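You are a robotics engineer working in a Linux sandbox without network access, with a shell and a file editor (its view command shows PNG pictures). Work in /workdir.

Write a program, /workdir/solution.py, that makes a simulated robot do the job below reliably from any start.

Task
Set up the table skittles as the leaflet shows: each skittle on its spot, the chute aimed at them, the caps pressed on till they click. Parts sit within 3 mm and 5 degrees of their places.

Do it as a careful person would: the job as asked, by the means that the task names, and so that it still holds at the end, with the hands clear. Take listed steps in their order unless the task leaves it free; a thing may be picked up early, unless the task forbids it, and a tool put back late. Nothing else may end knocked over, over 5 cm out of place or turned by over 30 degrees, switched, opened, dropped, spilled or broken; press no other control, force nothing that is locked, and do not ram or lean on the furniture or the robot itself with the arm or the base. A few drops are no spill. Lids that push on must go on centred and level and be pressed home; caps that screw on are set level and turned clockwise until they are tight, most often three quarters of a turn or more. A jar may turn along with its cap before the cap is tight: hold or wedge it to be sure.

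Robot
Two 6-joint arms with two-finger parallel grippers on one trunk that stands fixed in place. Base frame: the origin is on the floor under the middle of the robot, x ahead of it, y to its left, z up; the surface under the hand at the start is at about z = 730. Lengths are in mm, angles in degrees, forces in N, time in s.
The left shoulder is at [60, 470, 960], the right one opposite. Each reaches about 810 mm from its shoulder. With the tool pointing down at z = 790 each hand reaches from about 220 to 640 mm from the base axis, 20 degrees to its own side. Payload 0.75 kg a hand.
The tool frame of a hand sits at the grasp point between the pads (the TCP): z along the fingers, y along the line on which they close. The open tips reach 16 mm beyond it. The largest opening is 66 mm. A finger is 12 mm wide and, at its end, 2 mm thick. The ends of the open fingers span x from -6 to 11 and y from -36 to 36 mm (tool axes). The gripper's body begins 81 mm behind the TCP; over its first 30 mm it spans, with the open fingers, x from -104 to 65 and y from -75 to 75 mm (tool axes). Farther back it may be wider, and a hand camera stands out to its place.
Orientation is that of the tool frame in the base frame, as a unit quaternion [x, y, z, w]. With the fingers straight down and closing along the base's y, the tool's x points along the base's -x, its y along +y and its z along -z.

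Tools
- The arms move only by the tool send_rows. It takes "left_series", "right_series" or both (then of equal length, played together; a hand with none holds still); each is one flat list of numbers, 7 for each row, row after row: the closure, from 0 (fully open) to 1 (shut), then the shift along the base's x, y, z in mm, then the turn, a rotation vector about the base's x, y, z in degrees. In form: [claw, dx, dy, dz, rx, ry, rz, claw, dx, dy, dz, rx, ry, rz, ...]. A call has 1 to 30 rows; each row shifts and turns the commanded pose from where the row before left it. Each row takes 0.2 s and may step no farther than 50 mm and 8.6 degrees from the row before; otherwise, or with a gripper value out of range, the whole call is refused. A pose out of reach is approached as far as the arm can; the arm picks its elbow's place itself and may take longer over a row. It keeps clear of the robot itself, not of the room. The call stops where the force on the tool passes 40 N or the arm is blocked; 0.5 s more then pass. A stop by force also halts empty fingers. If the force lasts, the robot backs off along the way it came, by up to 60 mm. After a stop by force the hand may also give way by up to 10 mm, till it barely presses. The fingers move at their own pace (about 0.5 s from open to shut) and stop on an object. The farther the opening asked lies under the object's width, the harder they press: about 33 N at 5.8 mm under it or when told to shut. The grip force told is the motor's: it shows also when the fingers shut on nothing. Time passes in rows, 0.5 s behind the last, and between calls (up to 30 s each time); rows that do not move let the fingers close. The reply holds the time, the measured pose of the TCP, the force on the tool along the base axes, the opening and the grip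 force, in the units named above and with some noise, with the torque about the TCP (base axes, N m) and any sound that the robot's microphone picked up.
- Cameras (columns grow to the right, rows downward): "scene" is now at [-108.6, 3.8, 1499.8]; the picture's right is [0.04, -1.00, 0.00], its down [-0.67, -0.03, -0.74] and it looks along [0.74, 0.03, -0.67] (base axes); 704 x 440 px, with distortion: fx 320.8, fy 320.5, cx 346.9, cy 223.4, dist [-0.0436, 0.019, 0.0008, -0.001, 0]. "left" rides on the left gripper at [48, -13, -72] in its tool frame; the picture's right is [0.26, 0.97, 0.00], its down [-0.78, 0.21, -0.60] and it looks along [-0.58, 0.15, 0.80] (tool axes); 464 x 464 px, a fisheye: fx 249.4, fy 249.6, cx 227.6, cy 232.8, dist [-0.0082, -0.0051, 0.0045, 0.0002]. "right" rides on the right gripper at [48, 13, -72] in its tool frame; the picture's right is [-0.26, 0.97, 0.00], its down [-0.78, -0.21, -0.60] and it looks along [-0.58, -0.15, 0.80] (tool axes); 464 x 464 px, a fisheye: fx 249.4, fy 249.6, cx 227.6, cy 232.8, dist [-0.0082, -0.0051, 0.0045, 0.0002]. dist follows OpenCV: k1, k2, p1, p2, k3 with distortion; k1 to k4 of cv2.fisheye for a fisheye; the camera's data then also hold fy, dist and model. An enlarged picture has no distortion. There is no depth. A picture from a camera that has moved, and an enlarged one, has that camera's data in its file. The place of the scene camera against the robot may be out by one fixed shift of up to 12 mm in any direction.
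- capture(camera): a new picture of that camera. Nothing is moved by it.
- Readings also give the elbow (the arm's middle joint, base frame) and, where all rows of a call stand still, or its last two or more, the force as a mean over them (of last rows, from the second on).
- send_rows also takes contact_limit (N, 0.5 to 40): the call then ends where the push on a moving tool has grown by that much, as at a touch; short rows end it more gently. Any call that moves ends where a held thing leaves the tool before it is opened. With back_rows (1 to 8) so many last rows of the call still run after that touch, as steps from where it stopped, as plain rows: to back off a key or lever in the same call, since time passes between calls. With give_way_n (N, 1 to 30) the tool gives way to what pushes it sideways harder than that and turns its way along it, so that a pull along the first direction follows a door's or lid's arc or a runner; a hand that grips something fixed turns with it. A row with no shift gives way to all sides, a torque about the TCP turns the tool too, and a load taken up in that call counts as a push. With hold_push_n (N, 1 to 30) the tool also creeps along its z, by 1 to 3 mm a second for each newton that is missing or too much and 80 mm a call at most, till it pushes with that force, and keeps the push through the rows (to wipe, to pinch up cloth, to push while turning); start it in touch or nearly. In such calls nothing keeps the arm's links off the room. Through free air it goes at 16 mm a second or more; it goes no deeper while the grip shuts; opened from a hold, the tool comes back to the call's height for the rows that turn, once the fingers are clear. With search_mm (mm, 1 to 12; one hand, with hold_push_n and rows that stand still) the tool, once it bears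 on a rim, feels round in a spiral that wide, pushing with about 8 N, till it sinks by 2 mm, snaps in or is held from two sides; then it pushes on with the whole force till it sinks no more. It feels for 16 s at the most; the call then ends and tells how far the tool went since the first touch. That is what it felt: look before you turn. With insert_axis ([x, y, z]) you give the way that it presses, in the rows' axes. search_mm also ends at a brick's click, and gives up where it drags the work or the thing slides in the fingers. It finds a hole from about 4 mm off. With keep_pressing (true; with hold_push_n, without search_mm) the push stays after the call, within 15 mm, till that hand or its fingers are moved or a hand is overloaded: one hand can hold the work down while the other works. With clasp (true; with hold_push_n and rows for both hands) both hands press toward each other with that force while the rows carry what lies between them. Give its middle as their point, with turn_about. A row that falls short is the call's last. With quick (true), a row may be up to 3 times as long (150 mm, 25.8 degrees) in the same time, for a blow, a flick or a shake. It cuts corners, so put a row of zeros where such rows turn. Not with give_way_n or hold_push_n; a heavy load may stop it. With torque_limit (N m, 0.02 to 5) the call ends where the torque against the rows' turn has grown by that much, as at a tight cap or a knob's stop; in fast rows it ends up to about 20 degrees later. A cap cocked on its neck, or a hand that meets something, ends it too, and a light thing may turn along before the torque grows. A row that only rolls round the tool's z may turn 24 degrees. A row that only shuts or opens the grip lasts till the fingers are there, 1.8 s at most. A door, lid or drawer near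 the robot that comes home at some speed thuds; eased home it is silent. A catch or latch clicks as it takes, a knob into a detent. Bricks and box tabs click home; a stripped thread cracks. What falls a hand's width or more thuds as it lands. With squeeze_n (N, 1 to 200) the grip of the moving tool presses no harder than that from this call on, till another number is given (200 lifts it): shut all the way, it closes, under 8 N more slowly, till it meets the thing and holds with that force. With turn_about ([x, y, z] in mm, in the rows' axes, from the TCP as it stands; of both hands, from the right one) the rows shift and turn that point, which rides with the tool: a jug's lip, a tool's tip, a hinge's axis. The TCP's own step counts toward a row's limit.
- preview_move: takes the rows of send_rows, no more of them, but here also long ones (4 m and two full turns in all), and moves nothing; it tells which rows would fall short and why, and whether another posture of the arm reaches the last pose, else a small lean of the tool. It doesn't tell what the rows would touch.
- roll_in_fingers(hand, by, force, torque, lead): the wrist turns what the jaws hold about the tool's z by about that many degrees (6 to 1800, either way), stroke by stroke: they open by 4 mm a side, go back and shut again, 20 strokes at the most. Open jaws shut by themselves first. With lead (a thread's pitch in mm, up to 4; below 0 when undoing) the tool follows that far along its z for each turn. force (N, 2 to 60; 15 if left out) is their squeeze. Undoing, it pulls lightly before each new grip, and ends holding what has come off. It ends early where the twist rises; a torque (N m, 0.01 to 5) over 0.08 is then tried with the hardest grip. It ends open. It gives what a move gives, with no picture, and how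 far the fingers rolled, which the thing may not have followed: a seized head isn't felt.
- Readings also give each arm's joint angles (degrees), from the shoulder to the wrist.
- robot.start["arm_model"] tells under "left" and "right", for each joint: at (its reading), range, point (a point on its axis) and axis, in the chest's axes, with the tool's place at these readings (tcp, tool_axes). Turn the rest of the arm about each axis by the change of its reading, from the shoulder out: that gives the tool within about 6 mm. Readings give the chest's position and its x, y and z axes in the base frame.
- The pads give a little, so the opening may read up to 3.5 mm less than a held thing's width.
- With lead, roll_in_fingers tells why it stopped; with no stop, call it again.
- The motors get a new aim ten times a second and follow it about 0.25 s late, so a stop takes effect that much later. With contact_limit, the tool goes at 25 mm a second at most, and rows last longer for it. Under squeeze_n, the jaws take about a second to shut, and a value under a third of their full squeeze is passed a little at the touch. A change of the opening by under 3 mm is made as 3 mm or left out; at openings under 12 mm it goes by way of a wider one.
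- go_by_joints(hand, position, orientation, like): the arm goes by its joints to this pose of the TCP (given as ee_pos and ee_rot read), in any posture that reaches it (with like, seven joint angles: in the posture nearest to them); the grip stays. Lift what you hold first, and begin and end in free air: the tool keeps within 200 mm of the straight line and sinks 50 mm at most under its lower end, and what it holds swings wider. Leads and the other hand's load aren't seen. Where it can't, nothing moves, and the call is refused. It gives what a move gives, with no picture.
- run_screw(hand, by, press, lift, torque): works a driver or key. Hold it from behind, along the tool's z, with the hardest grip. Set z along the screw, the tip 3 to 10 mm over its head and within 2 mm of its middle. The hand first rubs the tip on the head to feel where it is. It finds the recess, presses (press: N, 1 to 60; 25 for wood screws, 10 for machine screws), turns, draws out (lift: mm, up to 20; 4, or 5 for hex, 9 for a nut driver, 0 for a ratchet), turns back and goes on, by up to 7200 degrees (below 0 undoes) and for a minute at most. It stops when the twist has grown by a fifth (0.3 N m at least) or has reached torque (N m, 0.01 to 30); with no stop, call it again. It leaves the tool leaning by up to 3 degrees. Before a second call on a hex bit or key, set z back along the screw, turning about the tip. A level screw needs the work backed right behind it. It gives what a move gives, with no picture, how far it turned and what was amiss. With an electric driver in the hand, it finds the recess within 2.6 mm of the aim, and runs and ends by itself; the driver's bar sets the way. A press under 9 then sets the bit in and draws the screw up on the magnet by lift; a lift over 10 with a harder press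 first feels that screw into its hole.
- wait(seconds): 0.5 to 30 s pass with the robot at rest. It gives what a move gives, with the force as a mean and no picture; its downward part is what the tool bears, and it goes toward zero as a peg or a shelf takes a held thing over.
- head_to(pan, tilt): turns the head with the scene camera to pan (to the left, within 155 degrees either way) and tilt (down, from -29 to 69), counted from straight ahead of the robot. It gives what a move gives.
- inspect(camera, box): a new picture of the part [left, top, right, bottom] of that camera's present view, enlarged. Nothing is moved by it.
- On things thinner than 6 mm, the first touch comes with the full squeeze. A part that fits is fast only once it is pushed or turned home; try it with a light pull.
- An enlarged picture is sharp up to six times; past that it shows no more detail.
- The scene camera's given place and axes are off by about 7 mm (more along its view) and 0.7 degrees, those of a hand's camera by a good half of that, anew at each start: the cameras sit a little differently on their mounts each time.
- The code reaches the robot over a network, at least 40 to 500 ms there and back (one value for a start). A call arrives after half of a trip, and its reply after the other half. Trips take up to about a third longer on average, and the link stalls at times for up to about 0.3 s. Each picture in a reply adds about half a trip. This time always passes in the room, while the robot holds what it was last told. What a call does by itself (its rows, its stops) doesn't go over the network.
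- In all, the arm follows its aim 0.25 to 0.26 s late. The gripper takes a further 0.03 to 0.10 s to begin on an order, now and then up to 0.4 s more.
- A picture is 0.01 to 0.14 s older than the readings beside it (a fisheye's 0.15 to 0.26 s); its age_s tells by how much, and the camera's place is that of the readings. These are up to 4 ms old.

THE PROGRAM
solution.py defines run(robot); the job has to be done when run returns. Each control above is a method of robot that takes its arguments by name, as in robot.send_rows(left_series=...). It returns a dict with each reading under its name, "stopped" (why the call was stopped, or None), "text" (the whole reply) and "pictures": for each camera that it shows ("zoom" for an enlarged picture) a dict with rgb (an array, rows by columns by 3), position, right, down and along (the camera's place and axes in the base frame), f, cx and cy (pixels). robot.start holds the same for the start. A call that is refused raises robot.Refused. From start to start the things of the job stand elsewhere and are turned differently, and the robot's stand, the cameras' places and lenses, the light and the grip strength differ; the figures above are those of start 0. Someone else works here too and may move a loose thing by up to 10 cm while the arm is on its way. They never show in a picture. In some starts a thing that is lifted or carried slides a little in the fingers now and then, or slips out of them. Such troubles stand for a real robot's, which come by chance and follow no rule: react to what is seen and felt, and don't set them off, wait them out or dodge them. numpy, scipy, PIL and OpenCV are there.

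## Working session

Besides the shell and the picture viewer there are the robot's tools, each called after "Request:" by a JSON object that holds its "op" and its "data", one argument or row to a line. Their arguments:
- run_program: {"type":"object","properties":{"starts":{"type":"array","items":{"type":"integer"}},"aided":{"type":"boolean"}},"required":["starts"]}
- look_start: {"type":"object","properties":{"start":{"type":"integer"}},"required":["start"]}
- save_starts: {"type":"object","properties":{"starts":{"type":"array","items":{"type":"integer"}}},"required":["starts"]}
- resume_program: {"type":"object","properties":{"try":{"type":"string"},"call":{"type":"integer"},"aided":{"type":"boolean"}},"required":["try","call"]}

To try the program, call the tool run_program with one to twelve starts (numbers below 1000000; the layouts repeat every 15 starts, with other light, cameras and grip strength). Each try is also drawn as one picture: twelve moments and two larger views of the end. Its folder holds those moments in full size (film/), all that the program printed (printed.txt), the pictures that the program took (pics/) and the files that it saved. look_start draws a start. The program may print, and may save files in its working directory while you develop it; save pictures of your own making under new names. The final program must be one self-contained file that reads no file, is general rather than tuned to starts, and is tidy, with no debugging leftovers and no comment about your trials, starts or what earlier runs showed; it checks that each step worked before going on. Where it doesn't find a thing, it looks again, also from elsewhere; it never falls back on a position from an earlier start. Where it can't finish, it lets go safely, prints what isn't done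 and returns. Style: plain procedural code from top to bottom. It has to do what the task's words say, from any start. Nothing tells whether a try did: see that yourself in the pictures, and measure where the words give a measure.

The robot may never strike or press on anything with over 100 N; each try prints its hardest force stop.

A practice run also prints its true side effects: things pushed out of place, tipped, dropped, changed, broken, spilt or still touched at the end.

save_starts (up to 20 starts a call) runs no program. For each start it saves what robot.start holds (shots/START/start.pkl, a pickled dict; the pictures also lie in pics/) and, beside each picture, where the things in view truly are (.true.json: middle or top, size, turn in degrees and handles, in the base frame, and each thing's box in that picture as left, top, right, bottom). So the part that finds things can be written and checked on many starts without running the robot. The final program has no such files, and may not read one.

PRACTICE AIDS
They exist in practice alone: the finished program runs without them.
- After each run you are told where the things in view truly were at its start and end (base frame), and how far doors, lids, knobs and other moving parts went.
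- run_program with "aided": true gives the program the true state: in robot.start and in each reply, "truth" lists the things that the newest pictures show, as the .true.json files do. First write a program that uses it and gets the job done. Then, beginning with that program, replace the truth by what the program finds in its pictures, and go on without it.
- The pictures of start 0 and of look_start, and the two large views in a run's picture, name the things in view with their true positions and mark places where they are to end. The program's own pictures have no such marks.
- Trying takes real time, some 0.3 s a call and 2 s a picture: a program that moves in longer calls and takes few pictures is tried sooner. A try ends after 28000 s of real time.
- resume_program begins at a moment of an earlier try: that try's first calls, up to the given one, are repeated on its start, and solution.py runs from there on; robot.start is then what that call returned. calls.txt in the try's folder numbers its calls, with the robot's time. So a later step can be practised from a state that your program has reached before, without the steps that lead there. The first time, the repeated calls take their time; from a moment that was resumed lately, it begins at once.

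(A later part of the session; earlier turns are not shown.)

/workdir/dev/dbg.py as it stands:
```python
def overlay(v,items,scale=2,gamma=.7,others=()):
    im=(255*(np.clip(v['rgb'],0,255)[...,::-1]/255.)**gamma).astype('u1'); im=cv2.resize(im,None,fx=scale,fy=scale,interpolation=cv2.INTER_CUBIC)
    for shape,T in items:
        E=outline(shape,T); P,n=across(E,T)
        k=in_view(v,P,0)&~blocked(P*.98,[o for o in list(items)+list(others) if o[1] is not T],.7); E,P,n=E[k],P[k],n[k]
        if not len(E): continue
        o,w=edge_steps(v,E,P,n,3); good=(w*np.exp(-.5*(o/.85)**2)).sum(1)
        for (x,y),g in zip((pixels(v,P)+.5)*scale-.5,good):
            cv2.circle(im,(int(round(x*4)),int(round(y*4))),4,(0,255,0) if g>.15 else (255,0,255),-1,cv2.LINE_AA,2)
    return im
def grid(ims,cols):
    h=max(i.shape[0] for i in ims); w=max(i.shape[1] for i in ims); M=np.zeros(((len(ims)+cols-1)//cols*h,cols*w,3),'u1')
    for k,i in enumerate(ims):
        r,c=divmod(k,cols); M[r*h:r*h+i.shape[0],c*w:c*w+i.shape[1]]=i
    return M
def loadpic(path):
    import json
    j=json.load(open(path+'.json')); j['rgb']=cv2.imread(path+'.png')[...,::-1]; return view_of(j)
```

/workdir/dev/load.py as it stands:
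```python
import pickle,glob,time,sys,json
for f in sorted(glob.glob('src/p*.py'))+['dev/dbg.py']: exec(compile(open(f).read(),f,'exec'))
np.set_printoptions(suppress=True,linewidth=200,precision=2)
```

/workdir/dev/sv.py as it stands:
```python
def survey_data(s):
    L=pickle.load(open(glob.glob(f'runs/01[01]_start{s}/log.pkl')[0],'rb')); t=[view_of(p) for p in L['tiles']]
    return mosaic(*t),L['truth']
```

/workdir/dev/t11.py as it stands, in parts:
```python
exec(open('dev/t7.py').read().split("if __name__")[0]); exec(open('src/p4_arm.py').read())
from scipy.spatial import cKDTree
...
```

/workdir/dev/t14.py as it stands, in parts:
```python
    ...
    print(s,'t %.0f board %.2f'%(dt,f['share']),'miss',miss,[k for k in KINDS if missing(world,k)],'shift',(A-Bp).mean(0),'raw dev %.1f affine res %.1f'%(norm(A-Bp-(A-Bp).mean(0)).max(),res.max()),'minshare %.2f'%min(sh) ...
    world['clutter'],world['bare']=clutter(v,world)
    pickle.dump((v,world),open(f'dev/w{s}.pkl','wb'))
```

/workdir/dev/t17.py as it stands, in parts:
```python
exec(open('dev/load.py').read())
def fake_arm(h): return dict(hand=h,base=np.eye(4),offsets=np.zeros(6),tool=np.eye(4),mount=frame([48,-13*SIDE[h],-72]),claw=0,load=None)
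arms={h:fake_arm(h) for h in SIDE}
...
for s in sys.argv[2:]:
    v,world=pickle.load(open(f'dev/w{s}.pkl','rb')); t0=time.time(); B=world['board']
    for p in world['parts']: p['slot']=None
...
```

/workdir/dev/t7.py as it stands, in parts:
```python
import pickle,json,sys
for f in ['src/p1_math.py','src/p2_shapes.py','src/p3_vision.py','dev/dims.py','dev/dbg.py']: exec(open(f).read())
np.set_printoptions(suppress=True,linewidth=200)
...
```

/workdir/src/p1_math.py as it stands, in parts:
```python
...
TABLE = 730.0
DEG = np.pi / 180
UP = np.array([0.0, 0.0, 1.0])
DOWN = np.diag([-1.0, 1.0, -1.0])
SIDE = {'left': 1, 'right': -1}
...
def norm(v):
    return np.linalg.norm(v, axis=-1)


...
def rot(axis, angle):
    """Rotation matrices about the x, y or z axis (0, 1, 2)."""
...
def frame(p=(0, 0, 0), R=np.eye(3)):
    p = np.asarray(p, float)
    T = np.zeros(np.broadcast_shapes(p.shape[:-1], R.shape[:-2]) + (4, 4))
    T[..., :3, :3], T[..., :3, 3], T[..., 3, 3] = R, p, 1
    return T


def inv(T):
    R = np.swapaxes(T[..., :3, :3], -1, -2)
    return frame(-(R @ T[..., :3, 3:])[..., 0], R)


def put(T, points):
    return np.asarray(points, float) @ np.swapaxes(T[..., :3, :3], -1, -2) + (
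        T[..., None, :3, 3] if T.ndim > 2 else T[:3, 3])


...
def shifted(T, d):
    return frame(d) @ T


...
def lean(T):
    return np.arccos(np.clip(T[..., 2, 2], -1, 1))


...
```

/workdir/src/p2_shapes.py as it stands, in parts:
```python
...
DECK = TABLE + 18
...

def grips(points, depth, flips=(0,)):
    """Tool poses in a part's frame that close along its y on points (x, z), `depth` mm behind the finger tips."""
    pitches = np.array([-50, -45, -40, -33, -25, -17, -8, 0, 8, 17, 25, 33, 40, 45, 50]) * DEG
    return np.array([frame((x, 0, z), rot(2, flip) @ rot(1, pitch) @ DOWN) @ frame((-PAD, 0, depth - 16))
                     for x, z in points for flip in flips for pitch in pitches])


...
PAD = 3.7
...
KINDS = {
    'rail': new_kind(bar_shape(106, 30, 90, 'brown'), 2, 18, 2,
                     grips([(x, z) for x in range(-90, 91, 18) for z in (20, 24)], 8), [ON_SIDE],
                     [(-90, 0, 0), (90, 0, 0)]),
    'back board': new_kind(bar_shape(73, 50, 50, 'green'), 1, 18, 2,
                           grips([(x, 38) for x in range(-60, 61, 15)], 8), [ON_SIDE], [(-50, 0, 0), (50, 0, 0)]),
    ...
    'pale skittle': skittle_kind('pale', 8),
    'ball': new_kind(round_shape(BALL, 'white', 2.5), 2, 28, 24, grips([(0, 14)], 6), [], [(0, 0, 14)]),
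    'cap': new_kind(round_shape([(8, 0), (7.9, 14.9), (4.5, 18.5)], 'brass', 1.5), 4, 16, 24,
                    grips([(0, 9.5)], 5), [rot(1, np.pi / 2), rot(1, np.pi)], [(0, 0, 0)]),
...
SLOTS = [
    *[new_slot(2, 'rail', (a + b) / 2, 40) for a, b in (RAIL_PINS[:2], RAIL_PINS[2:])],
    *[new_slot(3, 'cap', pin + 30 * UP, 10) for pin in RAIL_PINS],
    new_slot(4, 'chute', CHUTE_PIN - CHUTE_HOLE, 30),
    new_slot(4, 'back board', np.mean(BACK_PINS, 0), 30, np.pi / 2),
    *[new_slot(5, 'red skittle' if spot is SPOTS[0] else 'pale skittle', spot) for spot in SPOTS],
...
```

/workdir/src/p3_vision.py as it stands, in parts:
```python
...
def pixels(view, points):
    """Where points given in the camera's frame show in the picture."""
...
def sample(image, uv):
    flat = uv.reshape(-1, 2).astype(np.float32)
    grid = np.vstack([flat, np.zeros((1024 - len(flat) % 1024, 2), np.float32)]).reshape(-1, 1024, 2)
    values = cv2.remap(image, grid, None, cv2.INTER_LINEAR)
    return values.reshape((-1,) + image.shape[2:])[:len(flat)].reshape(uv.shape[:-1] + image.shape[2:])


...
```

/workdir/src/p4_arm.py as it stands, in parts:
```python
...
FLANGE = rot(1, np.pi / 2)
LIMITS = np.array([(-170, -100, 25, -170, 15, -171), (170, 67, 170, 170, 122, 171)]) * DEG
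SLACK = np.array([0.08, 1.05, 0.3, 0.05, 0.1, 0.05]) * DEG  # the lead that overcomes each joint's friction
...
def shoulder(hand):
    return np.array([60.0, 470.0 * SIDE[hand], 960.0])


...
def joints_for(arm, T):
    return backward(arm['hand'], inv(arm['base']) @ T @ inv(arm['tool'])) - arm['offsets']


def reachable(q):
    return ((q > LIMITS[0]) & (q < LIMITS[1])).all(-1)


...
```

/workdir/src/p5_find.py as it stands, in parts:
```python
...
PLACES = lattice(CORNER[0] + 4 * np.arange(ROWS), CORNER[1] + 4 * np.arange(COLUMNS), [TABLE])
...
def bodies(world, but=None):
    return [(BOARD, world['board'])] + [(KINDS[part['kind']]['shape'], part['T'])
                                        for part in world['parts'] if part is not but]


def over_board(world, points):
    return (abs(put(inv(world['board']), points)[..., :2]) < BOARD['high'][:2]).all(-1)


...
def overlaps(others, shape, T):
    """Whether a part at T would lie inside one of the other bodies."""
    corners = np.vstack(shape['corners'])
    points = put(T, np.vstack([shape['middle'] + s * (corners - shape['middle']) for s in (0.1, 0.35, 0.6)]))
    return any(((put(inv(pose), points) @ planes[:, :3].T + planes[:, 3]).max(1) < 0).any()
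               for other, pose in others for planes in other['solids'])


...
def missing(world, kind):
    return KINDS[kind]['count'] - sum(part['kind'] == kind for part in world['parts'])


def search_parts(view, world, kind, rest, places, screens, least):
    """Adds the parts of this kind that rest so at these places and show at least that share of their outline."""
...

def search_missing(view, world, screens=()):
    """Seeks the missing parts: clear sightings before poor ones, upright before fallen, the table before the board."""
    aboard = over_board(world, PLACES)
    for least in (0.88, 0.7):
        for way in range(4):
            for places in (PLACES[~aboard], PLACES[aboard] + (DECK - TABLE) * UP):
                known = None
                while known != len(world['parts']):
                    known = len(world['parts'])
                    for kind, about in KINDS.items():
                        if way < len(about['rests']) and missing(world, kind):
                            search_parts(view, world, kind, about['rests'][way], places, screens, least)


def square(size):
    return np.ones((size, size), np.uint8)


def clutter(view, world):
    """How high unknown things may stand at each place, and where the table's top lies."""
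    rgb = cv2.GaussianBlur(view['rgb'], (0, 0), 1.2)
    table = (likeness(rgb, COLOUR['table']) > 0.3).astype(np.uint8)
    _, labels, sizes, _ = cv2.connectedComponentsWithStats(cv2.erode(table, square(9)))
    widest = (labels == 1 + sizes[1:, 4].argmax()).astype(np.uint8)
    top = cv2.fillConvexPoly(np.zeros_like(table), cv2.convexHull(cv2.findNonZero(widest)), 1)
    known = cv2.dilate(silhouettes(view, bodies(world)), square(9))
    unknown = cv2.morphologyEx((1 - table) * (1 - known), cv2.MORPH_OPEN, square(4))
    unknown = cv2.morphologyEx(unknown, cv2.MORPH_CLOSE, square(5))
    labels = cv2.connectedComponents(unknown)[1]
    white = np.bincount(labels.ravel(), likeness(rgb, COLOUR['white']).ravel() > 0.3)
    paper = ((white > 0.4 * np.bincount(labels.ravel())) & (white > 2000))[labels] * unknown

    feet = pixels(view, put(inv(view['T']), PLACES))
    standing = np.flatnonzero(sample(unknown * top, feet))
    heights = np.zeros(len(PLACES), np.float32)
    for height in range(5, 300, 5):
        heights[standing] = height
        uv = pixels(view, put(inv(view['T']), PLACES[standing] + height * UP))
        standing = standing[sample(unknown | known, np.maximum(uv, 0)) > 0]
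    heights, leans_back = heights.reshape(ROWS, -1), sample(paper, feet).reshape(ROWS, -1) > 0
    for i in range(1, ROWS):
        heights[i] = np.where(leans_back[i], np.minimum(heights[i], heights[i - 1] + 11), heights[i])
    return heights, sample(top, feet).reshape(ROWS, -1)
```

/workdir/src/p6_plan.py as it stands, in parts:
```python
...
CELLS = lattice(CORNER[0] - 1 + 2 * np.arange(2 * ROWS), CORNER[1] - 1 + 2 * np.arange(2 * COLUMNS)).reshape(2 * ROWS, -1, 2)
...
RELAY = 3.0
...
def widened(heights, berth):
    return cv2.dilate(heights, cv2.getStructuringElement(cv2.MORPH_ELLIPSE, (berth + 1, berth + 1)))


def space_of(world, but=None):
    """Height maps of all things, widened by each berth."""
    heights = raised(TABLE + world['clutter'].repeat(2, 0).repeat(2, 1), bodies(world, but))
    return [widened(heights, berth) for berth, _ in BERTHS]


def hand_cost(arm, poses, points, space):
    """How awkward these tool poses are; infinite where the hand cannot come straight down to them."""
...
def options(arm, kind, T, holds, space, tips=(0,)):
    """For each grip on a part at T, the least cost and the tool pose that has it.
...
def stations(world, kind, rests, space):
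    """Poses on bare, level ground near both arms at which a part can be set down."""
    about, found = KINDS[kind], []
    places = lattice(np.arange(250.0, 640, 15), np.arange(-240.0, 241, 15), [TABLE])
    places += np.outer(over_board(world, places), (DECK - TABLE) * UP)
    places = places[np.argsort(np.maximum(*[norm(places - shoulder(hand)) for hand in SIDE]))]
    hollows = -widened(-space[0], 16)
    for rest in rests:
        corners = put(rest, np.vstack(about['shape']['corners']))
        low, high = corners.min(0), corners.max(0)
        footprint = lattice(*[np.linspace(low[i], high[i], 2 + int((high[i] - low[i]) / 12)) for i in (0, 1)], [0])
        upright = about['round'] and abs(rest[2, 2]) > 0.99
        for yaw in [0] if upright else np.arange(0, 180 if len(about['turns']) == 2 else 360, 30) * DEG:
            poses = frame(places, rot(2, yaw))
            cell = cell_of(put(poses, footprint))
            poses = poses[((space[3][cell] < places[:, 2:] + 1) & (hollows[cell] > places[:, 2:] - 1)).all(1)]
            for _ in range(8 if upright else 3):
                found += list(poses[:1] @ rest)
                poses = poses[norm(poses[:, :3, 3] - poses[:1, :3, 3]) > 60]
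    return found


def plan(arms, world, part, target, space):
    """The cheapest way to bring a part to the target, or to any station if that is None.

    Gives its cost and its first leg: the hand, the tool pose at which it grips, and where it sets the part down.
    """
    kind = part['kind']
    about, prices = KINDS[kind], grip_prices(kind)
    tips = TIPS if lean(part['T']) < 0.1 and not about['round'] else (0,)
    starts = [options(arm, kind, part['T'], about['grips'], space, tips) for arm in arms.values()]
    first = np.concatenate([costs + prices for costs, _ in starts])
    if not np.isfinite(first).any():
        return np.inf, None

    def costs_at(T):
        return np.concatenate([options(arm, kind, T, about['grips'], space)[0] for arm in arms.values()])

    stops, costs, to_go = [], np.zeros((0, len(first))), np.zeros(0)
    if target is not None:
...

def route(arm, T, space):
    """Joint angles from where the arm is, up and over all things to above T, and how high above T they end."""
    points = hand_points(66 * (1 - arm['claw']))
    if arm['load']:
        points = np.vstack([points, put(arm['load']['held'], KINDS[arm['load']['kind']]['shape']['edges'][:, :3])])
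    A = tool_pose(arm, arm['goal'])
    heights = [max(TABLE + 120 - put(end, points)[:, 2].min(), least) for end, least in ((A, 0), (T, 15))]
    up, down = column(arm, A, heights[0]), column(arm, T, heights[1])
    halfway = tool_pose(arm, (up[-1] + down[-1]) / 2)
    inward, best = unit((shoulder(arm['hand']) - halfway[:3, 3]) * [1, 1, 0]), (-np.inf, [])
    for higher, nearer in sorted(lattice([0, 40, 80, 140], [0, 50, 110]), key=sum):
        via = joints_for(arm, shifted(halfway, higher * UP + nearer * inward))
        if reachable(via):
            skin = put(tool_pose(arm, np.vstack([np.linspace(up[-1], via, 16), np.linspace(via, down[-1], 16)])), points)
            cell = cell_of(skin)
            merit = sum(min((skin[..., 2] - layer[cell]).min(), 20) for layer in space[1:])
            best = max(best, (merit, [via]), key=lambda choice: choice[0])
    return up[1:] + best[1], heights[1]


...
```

```bash
cd /workdir && export OMP_NUM_THREADS=1 OPENBLAS_NUM_THREADS=1; python dev/t17.py q 1 2 3 4 5 6 7 > /tmp/a & python dev/t17.py q 8 9 10 11 12 13 14 > /tmp/b; wait; cat /tmp/a /tmp/b | sed 's/array//g' | cut -c1-220
```

```text
1 rail FAIL [([654.,  65.])]
1 6s ra:1.5/1 rail:FAIL ca:0.7/1 ca:0.5/1 ca:0.5/1 ca:0.5/1 ch:0.8/1 ba:1.2/1 pa:0.3/1 pa:3.6/2 pa:3.6/2 pa:3.6/2 re:3.8/2 pa:3.8/2 pa:3.6/2 pa:3.8/2 pa:3.8/2 ba:5.3/1 ba:0.3/1
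2 3s ra:2.3/1 ra:2.6/1 ca:3.8/2 ca:0.5/1 ca:1.0/1 ca:1.0/1 ba:3.6/2 ch:4.0/2 pa:0.3/1 pa:0.5/1 pa:0.6/1 pa:0.3/1 re:0.5/1 pa:0.5/1 pa:0.5/1 pa:0.5/1 pa:0.5/1 ba:0.3/1 ba:0.3/1
3 cap FAIL [([ 537., -536.])]
3 ball FAIL [([ 385., -218.]), ([ 764., -402.])]
3 6s ra:1.9/1 ra:6.2/2 ca:1.7/1 ca:0.5/1 ca:0.5/1 cap:FAIL ch:1.5/1 ba:0.4/1 pa:0.3/1 pa:3.6/2 pa:3.6/2 pa:3.6/2 re:3.8/2 pa:3.2/1 pa:0.8/1 pa:3.8/2 pa:3.8/2 ball:FAIL ba:0.3/1
4 ball FAIL [([ 305., -177.]), ([ 673., -436.])]
4 8s ra:2.3/1 ra:9.2/2 ca:1.6/1 ca:0.5/1 ca:0.5/1 ca:0.5/1 ch:5.7/2 ba:0.3/1 pa:0.8/1 pa:3.6/2 pa:3.6/2 pa:2.5/1 re:4.0/2 pa:3.8/2 pa:3.6/2 pa:3.8/2 pa:3.8/2 ball:FAIL ba:0.3/1
5 2s ra:1.2/1 ra:1.8/1 ca:0.5/1 ca:1.4/1 ca:0.5/1 ca:1.5/1 ba:3.6/1 ch:3.7/2 pa:0.3/1 pa:0.9/1 re:0.3/1 pa:0.5/1 pa:0.3/1 pa:1.4/1 pa:0.3/1 pa:0.5/1 pa:0.5/1 ba:0.3/1 ba:0.5/1
6 7s ra:1.6/1 ra:6.9/2 ca:0.8/1 ca:0.8/1 ca:0.8/1 ca:0.5/1 ch:1.3/1 ba:0.3/1 pa:3.6/2 pa:3.6/2 pa:3.6/2 pa:1.2/1 re:3.8/2 pa:3.6/2 pa:3.8/2 pa:3.8/2 pa:3.8/2 ba:4.1/1 ba:0.3/1
7 ball FAIL [([ 627., -386.])]
7 8s ra:1.7/1 ra:7.2/2 ca:4.9/1 ca:2.0/1 ca:0.5/1 ca:0.5/1 ch:5.1/2 ba:3.5/1 pa:0.3/1 pa:3.6/2 pa:3.6/2 pa:3.6/2 re:4.1/2 pa:1.3/1 pa:3.6/2 pa:3.8/2 pa:3.8/2 ba:3.2/1 ball:FAIL
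8 8s ra:1.4/1 ra:5.7/2 ca:0.5/1 ca:0.6/1 ca:0.5/1 ca:0.5/1 ch:2.0/1 ba:0.4/1 pa:3.6/2 pa:1.2/1 pa:3.6/2 pa:3.6/2 re:3.8/2 pa:3.8/2 pa:3.6/2 pa:3.8/2 pa:3.8/2 ba:1.5/1 ba:0.3/1
9 7s ra:2.1/1 ra:6.4/2 ca:1.2/1 ca:0.8/1 ca:0.5/1 ca:0.5/1 ch:1.9/1 ba:0.3/1 pa:0.3/1 pa:3.6/2 pa:2.2/1 pa:3.6/2 re:3.8/2 pa:1.3/1 pa:3.6/2 pa:3.8/2 pa:3.8/2 ba:6.9/1 ba:0.3/1
10 7s ra:1.6/1 ra:5.0/2 ca:0.8/1 ca:0.5/1 ca:0.5/1 ca:0.5/1 ch:6.0/1 ba:0.6/1 pa:1.1/1 pa:3.6/2 pa:4.0/2 pa:2.1/1 re:3.8/2 pa:3.8/2 pa:2.1/1 pa:3.8/2 pa:3.8/2 ba:0.8/1 ba:0.3/1
11 ball FAIL [([ 329., -128.]), ([ 725., -309.])]
11 8s ra:1.6/1 ra:7.1/2 ca:0.8/1 ca:0.5/1 ca:0.5/1 ca:0.5/1 ch:1.5/1 ba:0.7/1 pa:3.6/2 pa:1.4/1 pa:2.3/1 pa:3.6/2 re:3.8/2 pa:3.8/2 pa:3.6/2 pa:3.8/2 pa:3.8/2 ball:FAIL ba:0.3/1
12 5s ra:0.3/1 ra:6.2/2 ca:0.8/1 ca:0.5/1 ca:0.5/1 ca:1.0/1 ch:1.4/1 ba:0.3/1 pa:3.6/2 pa:0.7/1 pa:2.6/1 pa:1.3/1 pa:1.8/1 re:3.8/2 pa:3.6/2 pa:2.1/1 pa:4.5/2 ba:0.7/1 ba:0.5/1
13 cap FAIL [([ 428., -286.])]
13 7s ra:1.3/1 ra:6.7/2 ca:0.7/1 ca:0.5/1 ca:0.5/1 cap:FAIL ch:2.0/1 ba:1.0/1 pa:0.3/1 pa:3.6/2 pa:3.6/2 pa:3.6/2 re:3.8/2 pa:3.8/2 pa:3.6/2 pa:2.1/1 pa:3.8/2 ba:5.2/1 ba:0.3/1
14 ball FAIL [([ 349., -228.]), ([ 479., -363.])]
14 7s ra:2.1/1 ra:6.7/2 ca:0.7/1 ca:0.5/1 ca:0.5/1 ca:0.5/1 ch:0.5/1 ba:1.7/1 pa:0.3/1 pa:3.6/2 pa:3.6/2 pa:3.6/2 re:3.8/2 pa:2.3/1 pa:3.6/2 pa:3.8/2 pa:3.8/2 ball:FAIL ba:0.3/1
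```

```bash
cd /workdir && cat > dev/t18.py <<'E'
exec(open('dev/load.py').read())
ims=[]
for s,P in ((3,(537,-536)),(13,(428,-286)),(13,(624,-331)),(7,(627,-386)),(5,(659,-388)),(10,(432,-385))):
    v,world=pickle.load(open(f'dev/w{s}.pkl','rb'))
    im=overlay(v,[(sh,inv(v['T'])@T) for sh,T in bodies(world)],5,1)
    u=(pixels(v,put(inv(v['T']),np.array([*P,740.])))*5).astype(int); ims.append(im[max(u[1]-200,0):u[1]+200,u[0]-220:u[0]+220])
    for p in world['parts']:
        if norm(p['T'][:2,3]-P)<30: print(s,p['kind'],p['T'][:3,3],lean(p['T'])/DEG)
cv2.imwrite('v/a.png',grid(ims,3))
E
python dev/t18.py
```

```text
3 cap [ 536.89 -536.36  737.62] 90.01119506413785
13 cap [ 428.43 -286.22  766.46] 179.93653804882908
7 ball [ 626.78 -385.79  729.83] 0.0008540519311151384
5 cap [ 658.58 -387.93  729.89] 0.02976637309599501
10 cap [ 432.38 -385.18  729.95] 0.059349899652866314
```

View /workdir/v/a.png

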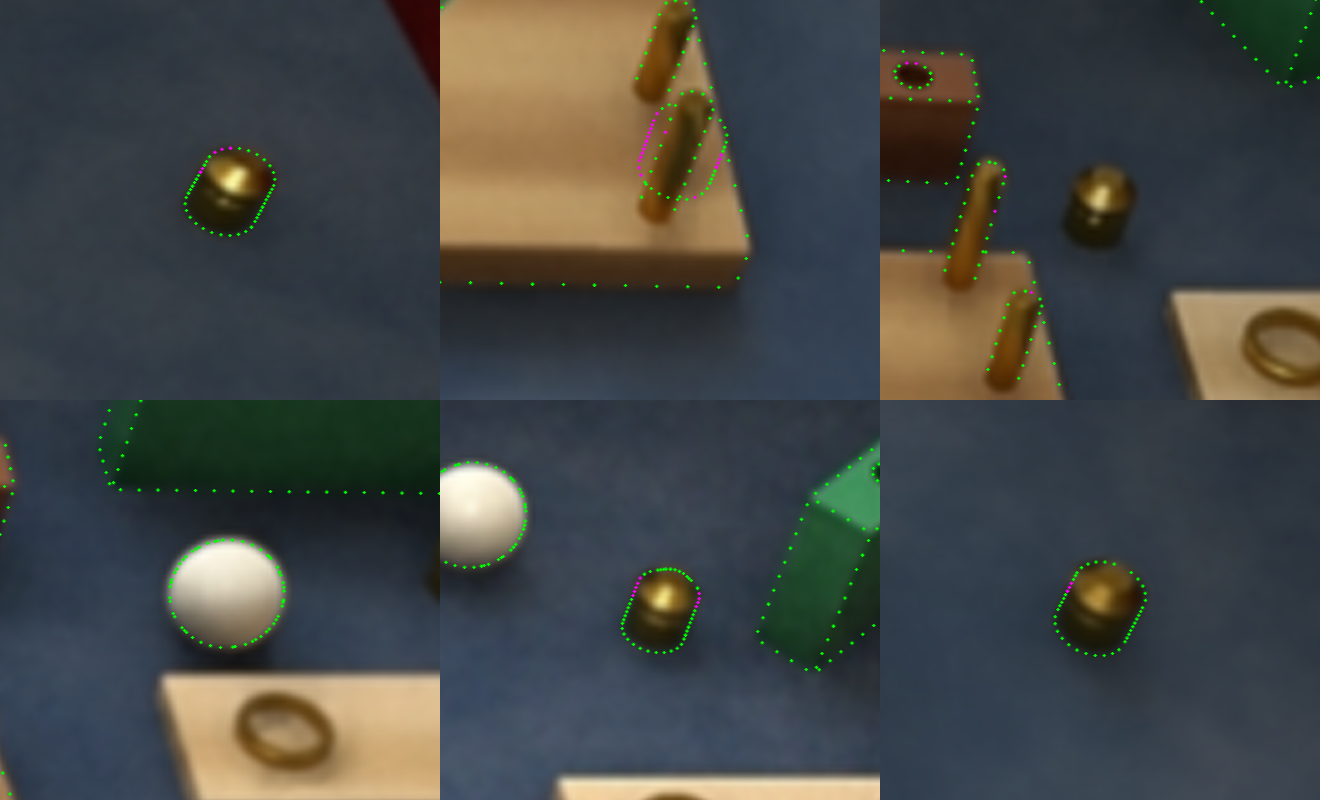

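```bash
cd /workdir && python - <<'E'
s=open('src/p5_find.py').read()
a=s.index('def search_missing('); b=s.index('def square(')
s=s[:a]+'''def search_missing(view, world, screens=()):
    """Seeks the missing parts: upright before fallen, clear sightings before poor ones, the table before the board."""
    aboard = over_board(world, PLACES)
    for way, least in ((0, 0.88), (0, 0.74), (1, 0.74), (2, 0.74), (3, 0.74)):
        for places in (PLACES[~aboard], PLACES[aboard] + (DECK - TABLE) * UP):
            known = None
            while known != len(world['parts']):
                known = len(world['parts'])
                for kind, about in KINDS.items():
                    if way < len(about['rests']) and missing(world, kind):
                        search_parts(view, world, kind, about['rests'][way], places, screens, least)


'''+s[b:]
s=s.replace("sample(unknown | known, np.maximum(uv, 0))","sample(unknown, np.maximum(uv, 0))")
s=s.replace("for s in (0.1, 0.35, 0.6)]","for s in (0.1, 0.35, 0.6, 0.8)]")
open('src/p5_find.py','w').write(s)
s=open('src/p6_plan.py').read()
s=s.replace("    hollows = -widened(-space[0], 16)\n","    hollows = -widened(-space[0] * (CELLS[..., 0] > 235) * world['top'].repeat(2, 0).repeat(2, 1), 16)\n")
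open('src/p6_plan.py','w').write(s)
E
sed -i "s/world\['bare'\]/world['top']/" dev/t14.py
export OMP_NUM_THREADS=1 OPENBLAS_NUM_THREADS=1; python dev/t14.py 0 1 2 3 4 5 6 7 > /tmp/a & python dev/t14.py 8 9 10 11 12 13 14 > /tmp/b; wait; cat /tmp/a /tmp/b | cut -c1-30,75-170
cat > dev/t19.py <<'E'
exec(open('dev/t17.py').read().split('for s in sys')[0])
for s in (0,3,4):
    v,world=pickle.load(open(f'dev/w{s}.pkl','rb')); B=world['board']
    world['parts']=[dict(kind=sl['kind'],T=B@sl['T']) for sl in SLOTS[:-2]]; space=space_of(world)
    T=max((B@sl['T'] for sl in SLOTS[-2:]),key=lambda T:T[0,3]); pts=KINDS['ball']['hand']; print(T[:3,3])
    for h,arm in arms.items():
      for roll in (0,25,-25):
        for flip in (0,1):
          for az in range(0,360,5):
            for pitch in range(20,52,2):
                P=T@frame((0,0,14),rot(2,az*DEG)@rot(1,pitch*DEG)@DOWN@rot(2,(roll+180*flip)*DEG))@frame((-PAD,0,6-16)); q=joints_for(arm,P)
                if reachable(q) and reachable(joints_for(arm,shifted(P,90*UP))):
                    c=hand_cost(arm,P[None],pts,space)[0]
                    if c<5.5: print(h,roll,flip,az,pitch,'%.1f'%c,(q/DEG).round())
E
python dev/t19.py | awk 'NR%3==1 || /^\[/' | head -50
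```

```text
0 t 19 board 0.88 miss [] [] s1 minshare 0.92 [[387, -376], [502, -388], [369, -438], [269, -251]]
1 t 18 board 0.88 miss [] [] s7 minshare 0.93 [[422, -370], [373, -408], [381, -294], [491, -522]]
2 t 19 board 0.85 miss [] [] s1.1 minshare 0.93 [[518, -450], [321, -362], [378, -406], [297, -524]]
3 t 18 board 0.85 miss [] [] s5 minshare 0.78 [[484, -423], [256, -394], [627, -352], [543, -541]]
4 t 20 board 0.80 miss [] [] s7 minshare 0.96 [[531, -328], [456, -336], [425, -427], [487, -372]]
5 t 17 board 0.88 miss [] [] s5 minshare 0.82 [[474, -350], [388, -398], [301, -351], [659, -388]]
6 t 17 board 0.90 miss [] [] s2 minshare 0.92 [[518, -467], [373, -355], [517, -359], [522, -409]]
7 t 17 board 0.86 miss [] [] s0.7 minshare 0.83 [[530, -379], [344, -228], [456, -381], [577, -300]]
8 t 19 board 0.86 miss [] [] s0 minshare 0.92 [[346, -355], [428, -369], [286, -282], [477, -535]]
9 t 18 board 0.89 miss [] [] s7 minshare 0.96 [[378, -404], [342, -504], [517, -375], [483, -346]]
10 t 19 board 0.88 miss [] []  minshare 0.86 [[374, -515], [528, -371], [432, -385], [305, -370]]
11 t 18 board 0.83 miss [] [] .4 minshare 0.97 [[345, -424], [515, -461], [361, -363], [462, -346]]
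12 t 17 board 0.88 miss [] []  0.9 minshare 0.94 [[510, -423], [254, -255], [382, -360], [228, -294]]
13 t 18 board 0.89 miss [] [] .9 minshare 0.82 [[488, -527], [544, -495], [383, -393], [624, -331]]
14 t 17 board 0.84 miss [] [] .9 minshare 0.95 [[296, -363], [367, -497], [354, -379], [407, -478]]
[593.26  16.53 749.6 ]
[586.44  -9.05 749.6 ]
right 0 1 315 34 4.2 [41. 66. 41.  4. 39. -6.]
right 0 1 335 40 4.4 [ 36.  66.  44.  30.  38. -47.]
right 25 0 285 40 3.6 [  47.   66.   44.  -33.   40. -102.]
right 25 0 290 40 3.6 [  46.   65.   47.  -30.   35. -108.]
right 25 0 295 38 3.5 [  45.   64.   47.  -22.   34. -120.]
right 25 0 300 36 3.5 [  44.   64.   46.  -14.   35. -132.]
right 25 0 305 32 3.5 [  43.   67.   40.   -6.   42. -144.]
right 25 0 305 38 3.5 [  43.   62.   51.  -10.   29. -140.]
right 25 0 310 34 3.5 [  42.   65.   45.   -2.   37. -152.]
right 25 0 315 32 3.6 [  41.   66.   41.    3.   41. -161.]
right 25 0 315 38 3.7 [  41.   62.   51.    5.   29. -163.]
right 25 0 320 34 4.1 [  40.   65.   44.    9.   38. -171.]
right 25 1 285 40 2.4 [ 47.  67.  42. -32.  40.  76.]
right 25 1 295 36 2.2 [ 44.  66.  41. -18.  39.  55.]
right 25 1 300 34 2.2 [ 43.  67.  39. -11.  41.  45.]
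right 25 1 300 40 2.3 [ 44.  63.  50. -19.  29.  52.]
right 25 1 305 38 2.2 [42. 63. 48. -9. 31. 39.]
right 25 1 310 36 2.1 [41. 64. 45. -2. 34. 28.]
right 25 1 315 34 2.1 [40. 66. 41.  4. 39. 18.]
right 25 1 315 40 2.3 [40. 62. 52.  6. 27. 16.]
right 25 1 320 38 2.2 [39. 64. 47. 12. 32.  6.]
right 25 1 325 38 2.2 [38. 64. 46. 18. 34. -3.]
right 25 1 330 40 2.3 [ 37.  65.  47.  26.  34. -15.]
right -25 1 330 38 4.3 [ 37.  65.  44.  23.  37. -62.]
[590.54   3.7  749.6 ]
right 25 0 300 40 3.6 [  45.   65.   46.  -18.   31. -128.]
right 25 0 310 36 3.6 [  42.   67.   41.   -2.   36. -152.]
right 25 0 315 38 3.7 [  41.   66.   45.    5.   32. -162.]
right 25 1 305 40 2.3 [ 43.  66.  44. -10.  31.  39.]
right 25 1 315 38 2.3 [41. 67. 41.  5. 34. 17.]
```

```bash
cd /workdir && python - <<'E'
s=open('src/p2_shapes.py').read()
s=s.replace('''def grips(points, depth, flips=(0,)):''','''def grips(points, depth, flips=(0,), rolls=(0,)):''')
s=s.replace('''    return np.array([frame((x, 0, z), rot(2, flip) @ rot(1, pitch) @ DOWN) @ frame((-PAD, 0, depth - 16))
                     for x, z in points for flip in flips for pitch in pitches])''','''    return np.array([frame((x, 0, z), rot(2, flip) @ rot(1, pitch) @ DOWN @ rot(2, roll)) @ frame((-PAD, 0, depth - 16))
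                     for x, z in points for flip in flips for pitch in pitches for roll in rolls])''')
s=s.replace("2, 28, 24, grips([(0, 14)], 6), [], [(0, 0, 14)]),","2, 28, 24,\n                     grips([(0, 14)], 5, rolls=np.arange(-36, 37, 12) * DEG), [], [(0, 0, 14)]),")
s=s.replace("[-50, -45, -40, -33, -25, -17, -8, 0, 8, 17, 25, 33, 40, 45, 50]","[-50, -45, -41, -37, -32, -25, -17, -8, 0, 8, 17, 25, 32, 37, 41, 45, 50]")
open('src/p2_shapes.py','w').write(s)
s=open('src/p4_arm.py').read()
s=s.replace("(170, 67, 170, 170, 122, 171)","(170, 69, 170, 170, 122, 171)")
s=s.replace('''def reachable(q):
    return ((q > LIMITS[0]) & (q < LIMITS[1])).all(-1)''','''def reachable(arm, q):
    return ((q > LIMITS[0]) & (q + np.maximum(arm['offsets'], 0) < LIMITS[1])).all(-1)''')
s=s.replace("reachable(q","reachable(arm, q").replace("reachable(arm, arm, q","reachable(arm, q")
open('src/p4_arm.py','w').write(s)
s=open('src/p6_plan.py').read()
s=s.replace("reachable(q","reachable(arm, q").replace("reachable(joints_for","reachable(arm, joints_for").replace("reachable(via","reachable(arm, via")
s=s.replace('''    first = np.concatenate(''','''    if kind == 'ball':
        starts = [(0 * prices + costs.min(), poses[[costs.argmin()] * len(prices)]) for costs, poses in starts]
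    first = np.concatenate(''')
s=s.replace('''def route(arm, T, space):''','''def choose(arms, world, slot):
    """The part to move next for a slot, its first leg, and its target: the slot, or None to get it out of the way."""
    target = world['board'] @ slot['T']
    loose = sorted((part for part in world['parts'] if part['slot'] is None),
                   key=lambda part: norm(middle_of(part) - target[:3, 3]))
    on_it = [part for part in loose if overlaps([(KINDS[slot['kind']]['shape'], target)], KINDS[part['kind']]['shape'], part['T'])]
    if on_it and (len(on_it) > 1 or on_it[0]['kind'] != slot['kind']):
        return on_it[-1], plan(arms, world, on_it[-1], None, space_of(world, on_it[-1]))[1], None
    wanted = on_it or [part for part in loose if part['kind'] == slot['kind']]
    best = (np.inf, None, None, None)
    for part in wanted:
        cost, leg = plan(arms, world, part, target, space_of(world, part))
        best = min(best, (cost, part, leg, target), key=lambda choice: choice[0])
        if best[0] < 1.5 + RELAY:
            return best[1:]
    for part in wanted[:2]:
        near = sorted(loose, key=lambda other: norm(middle_of(other) - middle_of(part)))[1:4]
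        for other in near:
            cleared = {**world, 'parts': [rest for rest in world['parts'] if rest is not other]}
            cost = plan(arms, cleared, part, target, space_of(cleared, part))[0] + RELAY
            if cost < best[0]:
                extra, leg = plan(arms, world, other, None, space_of(world, other))
                best = min(best, (cost + extra, other, leg, None), key=lambda choice: choice[0])
    return best[1:]


def route(arm, T, space):''')
open('src/p6_plan.py','w').write(s)
s=open('src/p5_find.py').read()
s=s.replace('''def over_board(''','''def middle_of(part):
    return put(part['T'], KINDS[part['kind']]['shape']['middle'])


def over_board(''')
open('src/p5_find.py','w').write(s)
E
cat > dev/t17.py <<'E'
exec(open('dev/load.py').read()); exec(open('dev/sv.py').read())
def fake_arm(h,shift,rng,sd): return dict(hand=h,base=frame(shift),offsets=rng.normal(0,sd,6)*DEG,tool=np.eye(4),mount=frame([48,-13*SIDE[h],-72]),claw=0,load=None)
def desc(arm,T):
    q=joints_for(arm,T)/DEG; return 't%2.0f/%3.0f e%3.0f'%(np.arccos(-T[2,2])/DEG,np.arcsin(T[2,1])/DEG,q[2])
for s in sys.argv[3:]:
    v,world=pickle.load(open(f'dev/w{s}.pkl','rb')); t0=time.time(); B=world['board']; rng=np.random.default_rng(int(s))
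    shift=(B[:3,3]-survey_data(s)[1][0]['centre'])*[1,1,0]
    arms={h:fake_arm(h,shift,rng,float(sys.argv[2])) for h in SIDE}
    def key(sl):
        P=(B@sl['T'])[:3,3]
        return (sl['step'], P[0] if sl['kind']=='rail' else -min(norm(P-shoulder(h)) for h in SIDE))
    out=[]
    for sl in sorted(SLOTS,key=key):
      for rep in range(3):
        part,leg,target=choose(arms,world,sl)
        if not leg: out.append(sl['kind'][:4]+':FAIL'); break
        space=space_of(world,part); n=0; c0=plan(arms,world,part,target,space)[0]; txt=''
        while True:
            n+=1; arm=arms[leg['hand']]; pl=options(arm,part['kind'],leg['to'],leg['hold'][None],space)
            txt+=' | %s %s x%3.0f z%2.0f -> %s (%s) %.1f'%(leg['hand'][0],desc(arm,leg['pose']),leg['hold'][0,3],leg['hold'][2,3],desc(arm,pl[1][0]),leg['to'][:3,3].round(),pl[0][0])
            part['T']=leg['to']
            if leg['to'] is target or n>3 or target is None: break
            c,leg=plan(arms,world,part,target,space)
        if c0-3*(n-1)>1.9 or target is None: out.append('%s%s:%.1f/%d'%('AWAY ' if target is None else '',part['kind'][:4],c0-3*(n-1),n))
        if sys.argv[1]=='v' and c0-3*(n-1)>1.9: print(sl['kind'][:5],'%.1f'%c0,txt)
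        if target is not None: part['slot']=sl; break
    print(s,'%.0fs'%(time.time()-t0),[(a['offsets'][1:3]/DEG).round().tolist() for a in arms.values()] if sys.argv[2]!='0' else '',' '.join(out),flush=True)
E
export OMP_NUM_THREADS=1 OPENBLAS_NUM_THREADS=1; python dev/t17.py q 0 0 1 2 3 4 5 6 7 8 9 10 11 12 13 14 > /tmp/a & python dev/t17.py q 2 0 1 2 3 4 5 6 7 8 9 10 11 12 13 14 > /tmp/b; wait; cat /tmp/a /tmp/b | cut -c1-220
```

```text
0 18s  rail:6.3/2 chut:2.0/2 back:2.4/1 pale:1.9/1
1 15s  rail:6.1/2
2 6s  rail:2.7/1 rail:3.1/1
3 12s  rail:3.7/2 pale:3.2/1 ball:1.9/1
4 16s  rail:2.1/1 rail:3.8/2 chut:2.4/2
5 5s  
6 14s  rail:3.0/2
7 14s  AWAY cap:1.2/1 rail:3.5/2 chut:1.9/2 pale:1.9/1
8 15s  rail:2.8/2 chut:2.8/1
9 13s  rail:2.1/1 rail:4.3/2 chut:2.0/1
10 11s  rail:3.6/1 chut:5.9/1 pale:2.1/1 pale:2.1/1
11 13s  rail:4.7/2 pale:2.4/1 ball:2.4/1
12 11s  rail:3.2/2 pale:2.0/1
13 14s  rail:4.1/2 chut:2.1/1
14 13s  rail:2.2/1 rail:4.0/2 pale:2.3/1
0 18s [[-0.0, 1.0], [2.0, -1.0]] rail:6.3/2 chut:2.0/2 back:2.2/1
1 15s [[2.0, 1.0], [1.0, 1.0]] rail:6.2/2
2 6s [[-1.0, -1.0], [2.0, 1.0]] rail:2.7/1 rail:3.1/1
3 12s [[-5.0, 1.0], [-0.0, -2.0]] rail:5.0/2 chut:2.0/1 pale:3.2/1 ball:2.3/1
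4 16s [[-0.0, 3.0], [0.0, -3.0]] rail:1.9/1 rail:3.9/2 chut:2.5/2
5 5s [[-3.0, -0.0], [-2.0, 1.0]] rail:1.9/1
6 13s [[4.0, -5.0], [3.0, 1.0]] rail:2.9/2
7 15s [[1.0, -1.0], [3.0, -1.0]] AWAY cap:1.2/1 rail:3.4/2 chut:1.9/2 pale:1.9/1
8 15s [[-3.0, -3.0], [2.0, 2.0]] rail:2.7/2 chut:2.7/1
9 13s [[0.0, -3.0], [1.0, -1.0]] rail:2.1/1 rail:4.1/2 chut:1.9/1
10 11s [[-1.0, -2.0], [2.0, 1.0]] rail:3.6/1 chut:5.9/1 pale:2.1/1 pale:2.1/1
11 13s [[3.0, 2.0], [-0.0, 1.0]] rail:4.8/2 pale:2.6/1 ball:2.5/1
12 11s [[2.0, 1.0], [-3.0, -0.0]] rail:3.3/2 pale:2.0/1 pale:2.1/1
13 15s [[-6.0, 2.0], [0.0, -1.0]] AWAY pale:0.3/1 rail:4.7/2 chut:2.2/1
14 13s [[-2.0, -3.0], [1.0, 2.0]] rail:2.3/1 rail:3.9/2 pale:2.6/1 ball:2.0/1
```

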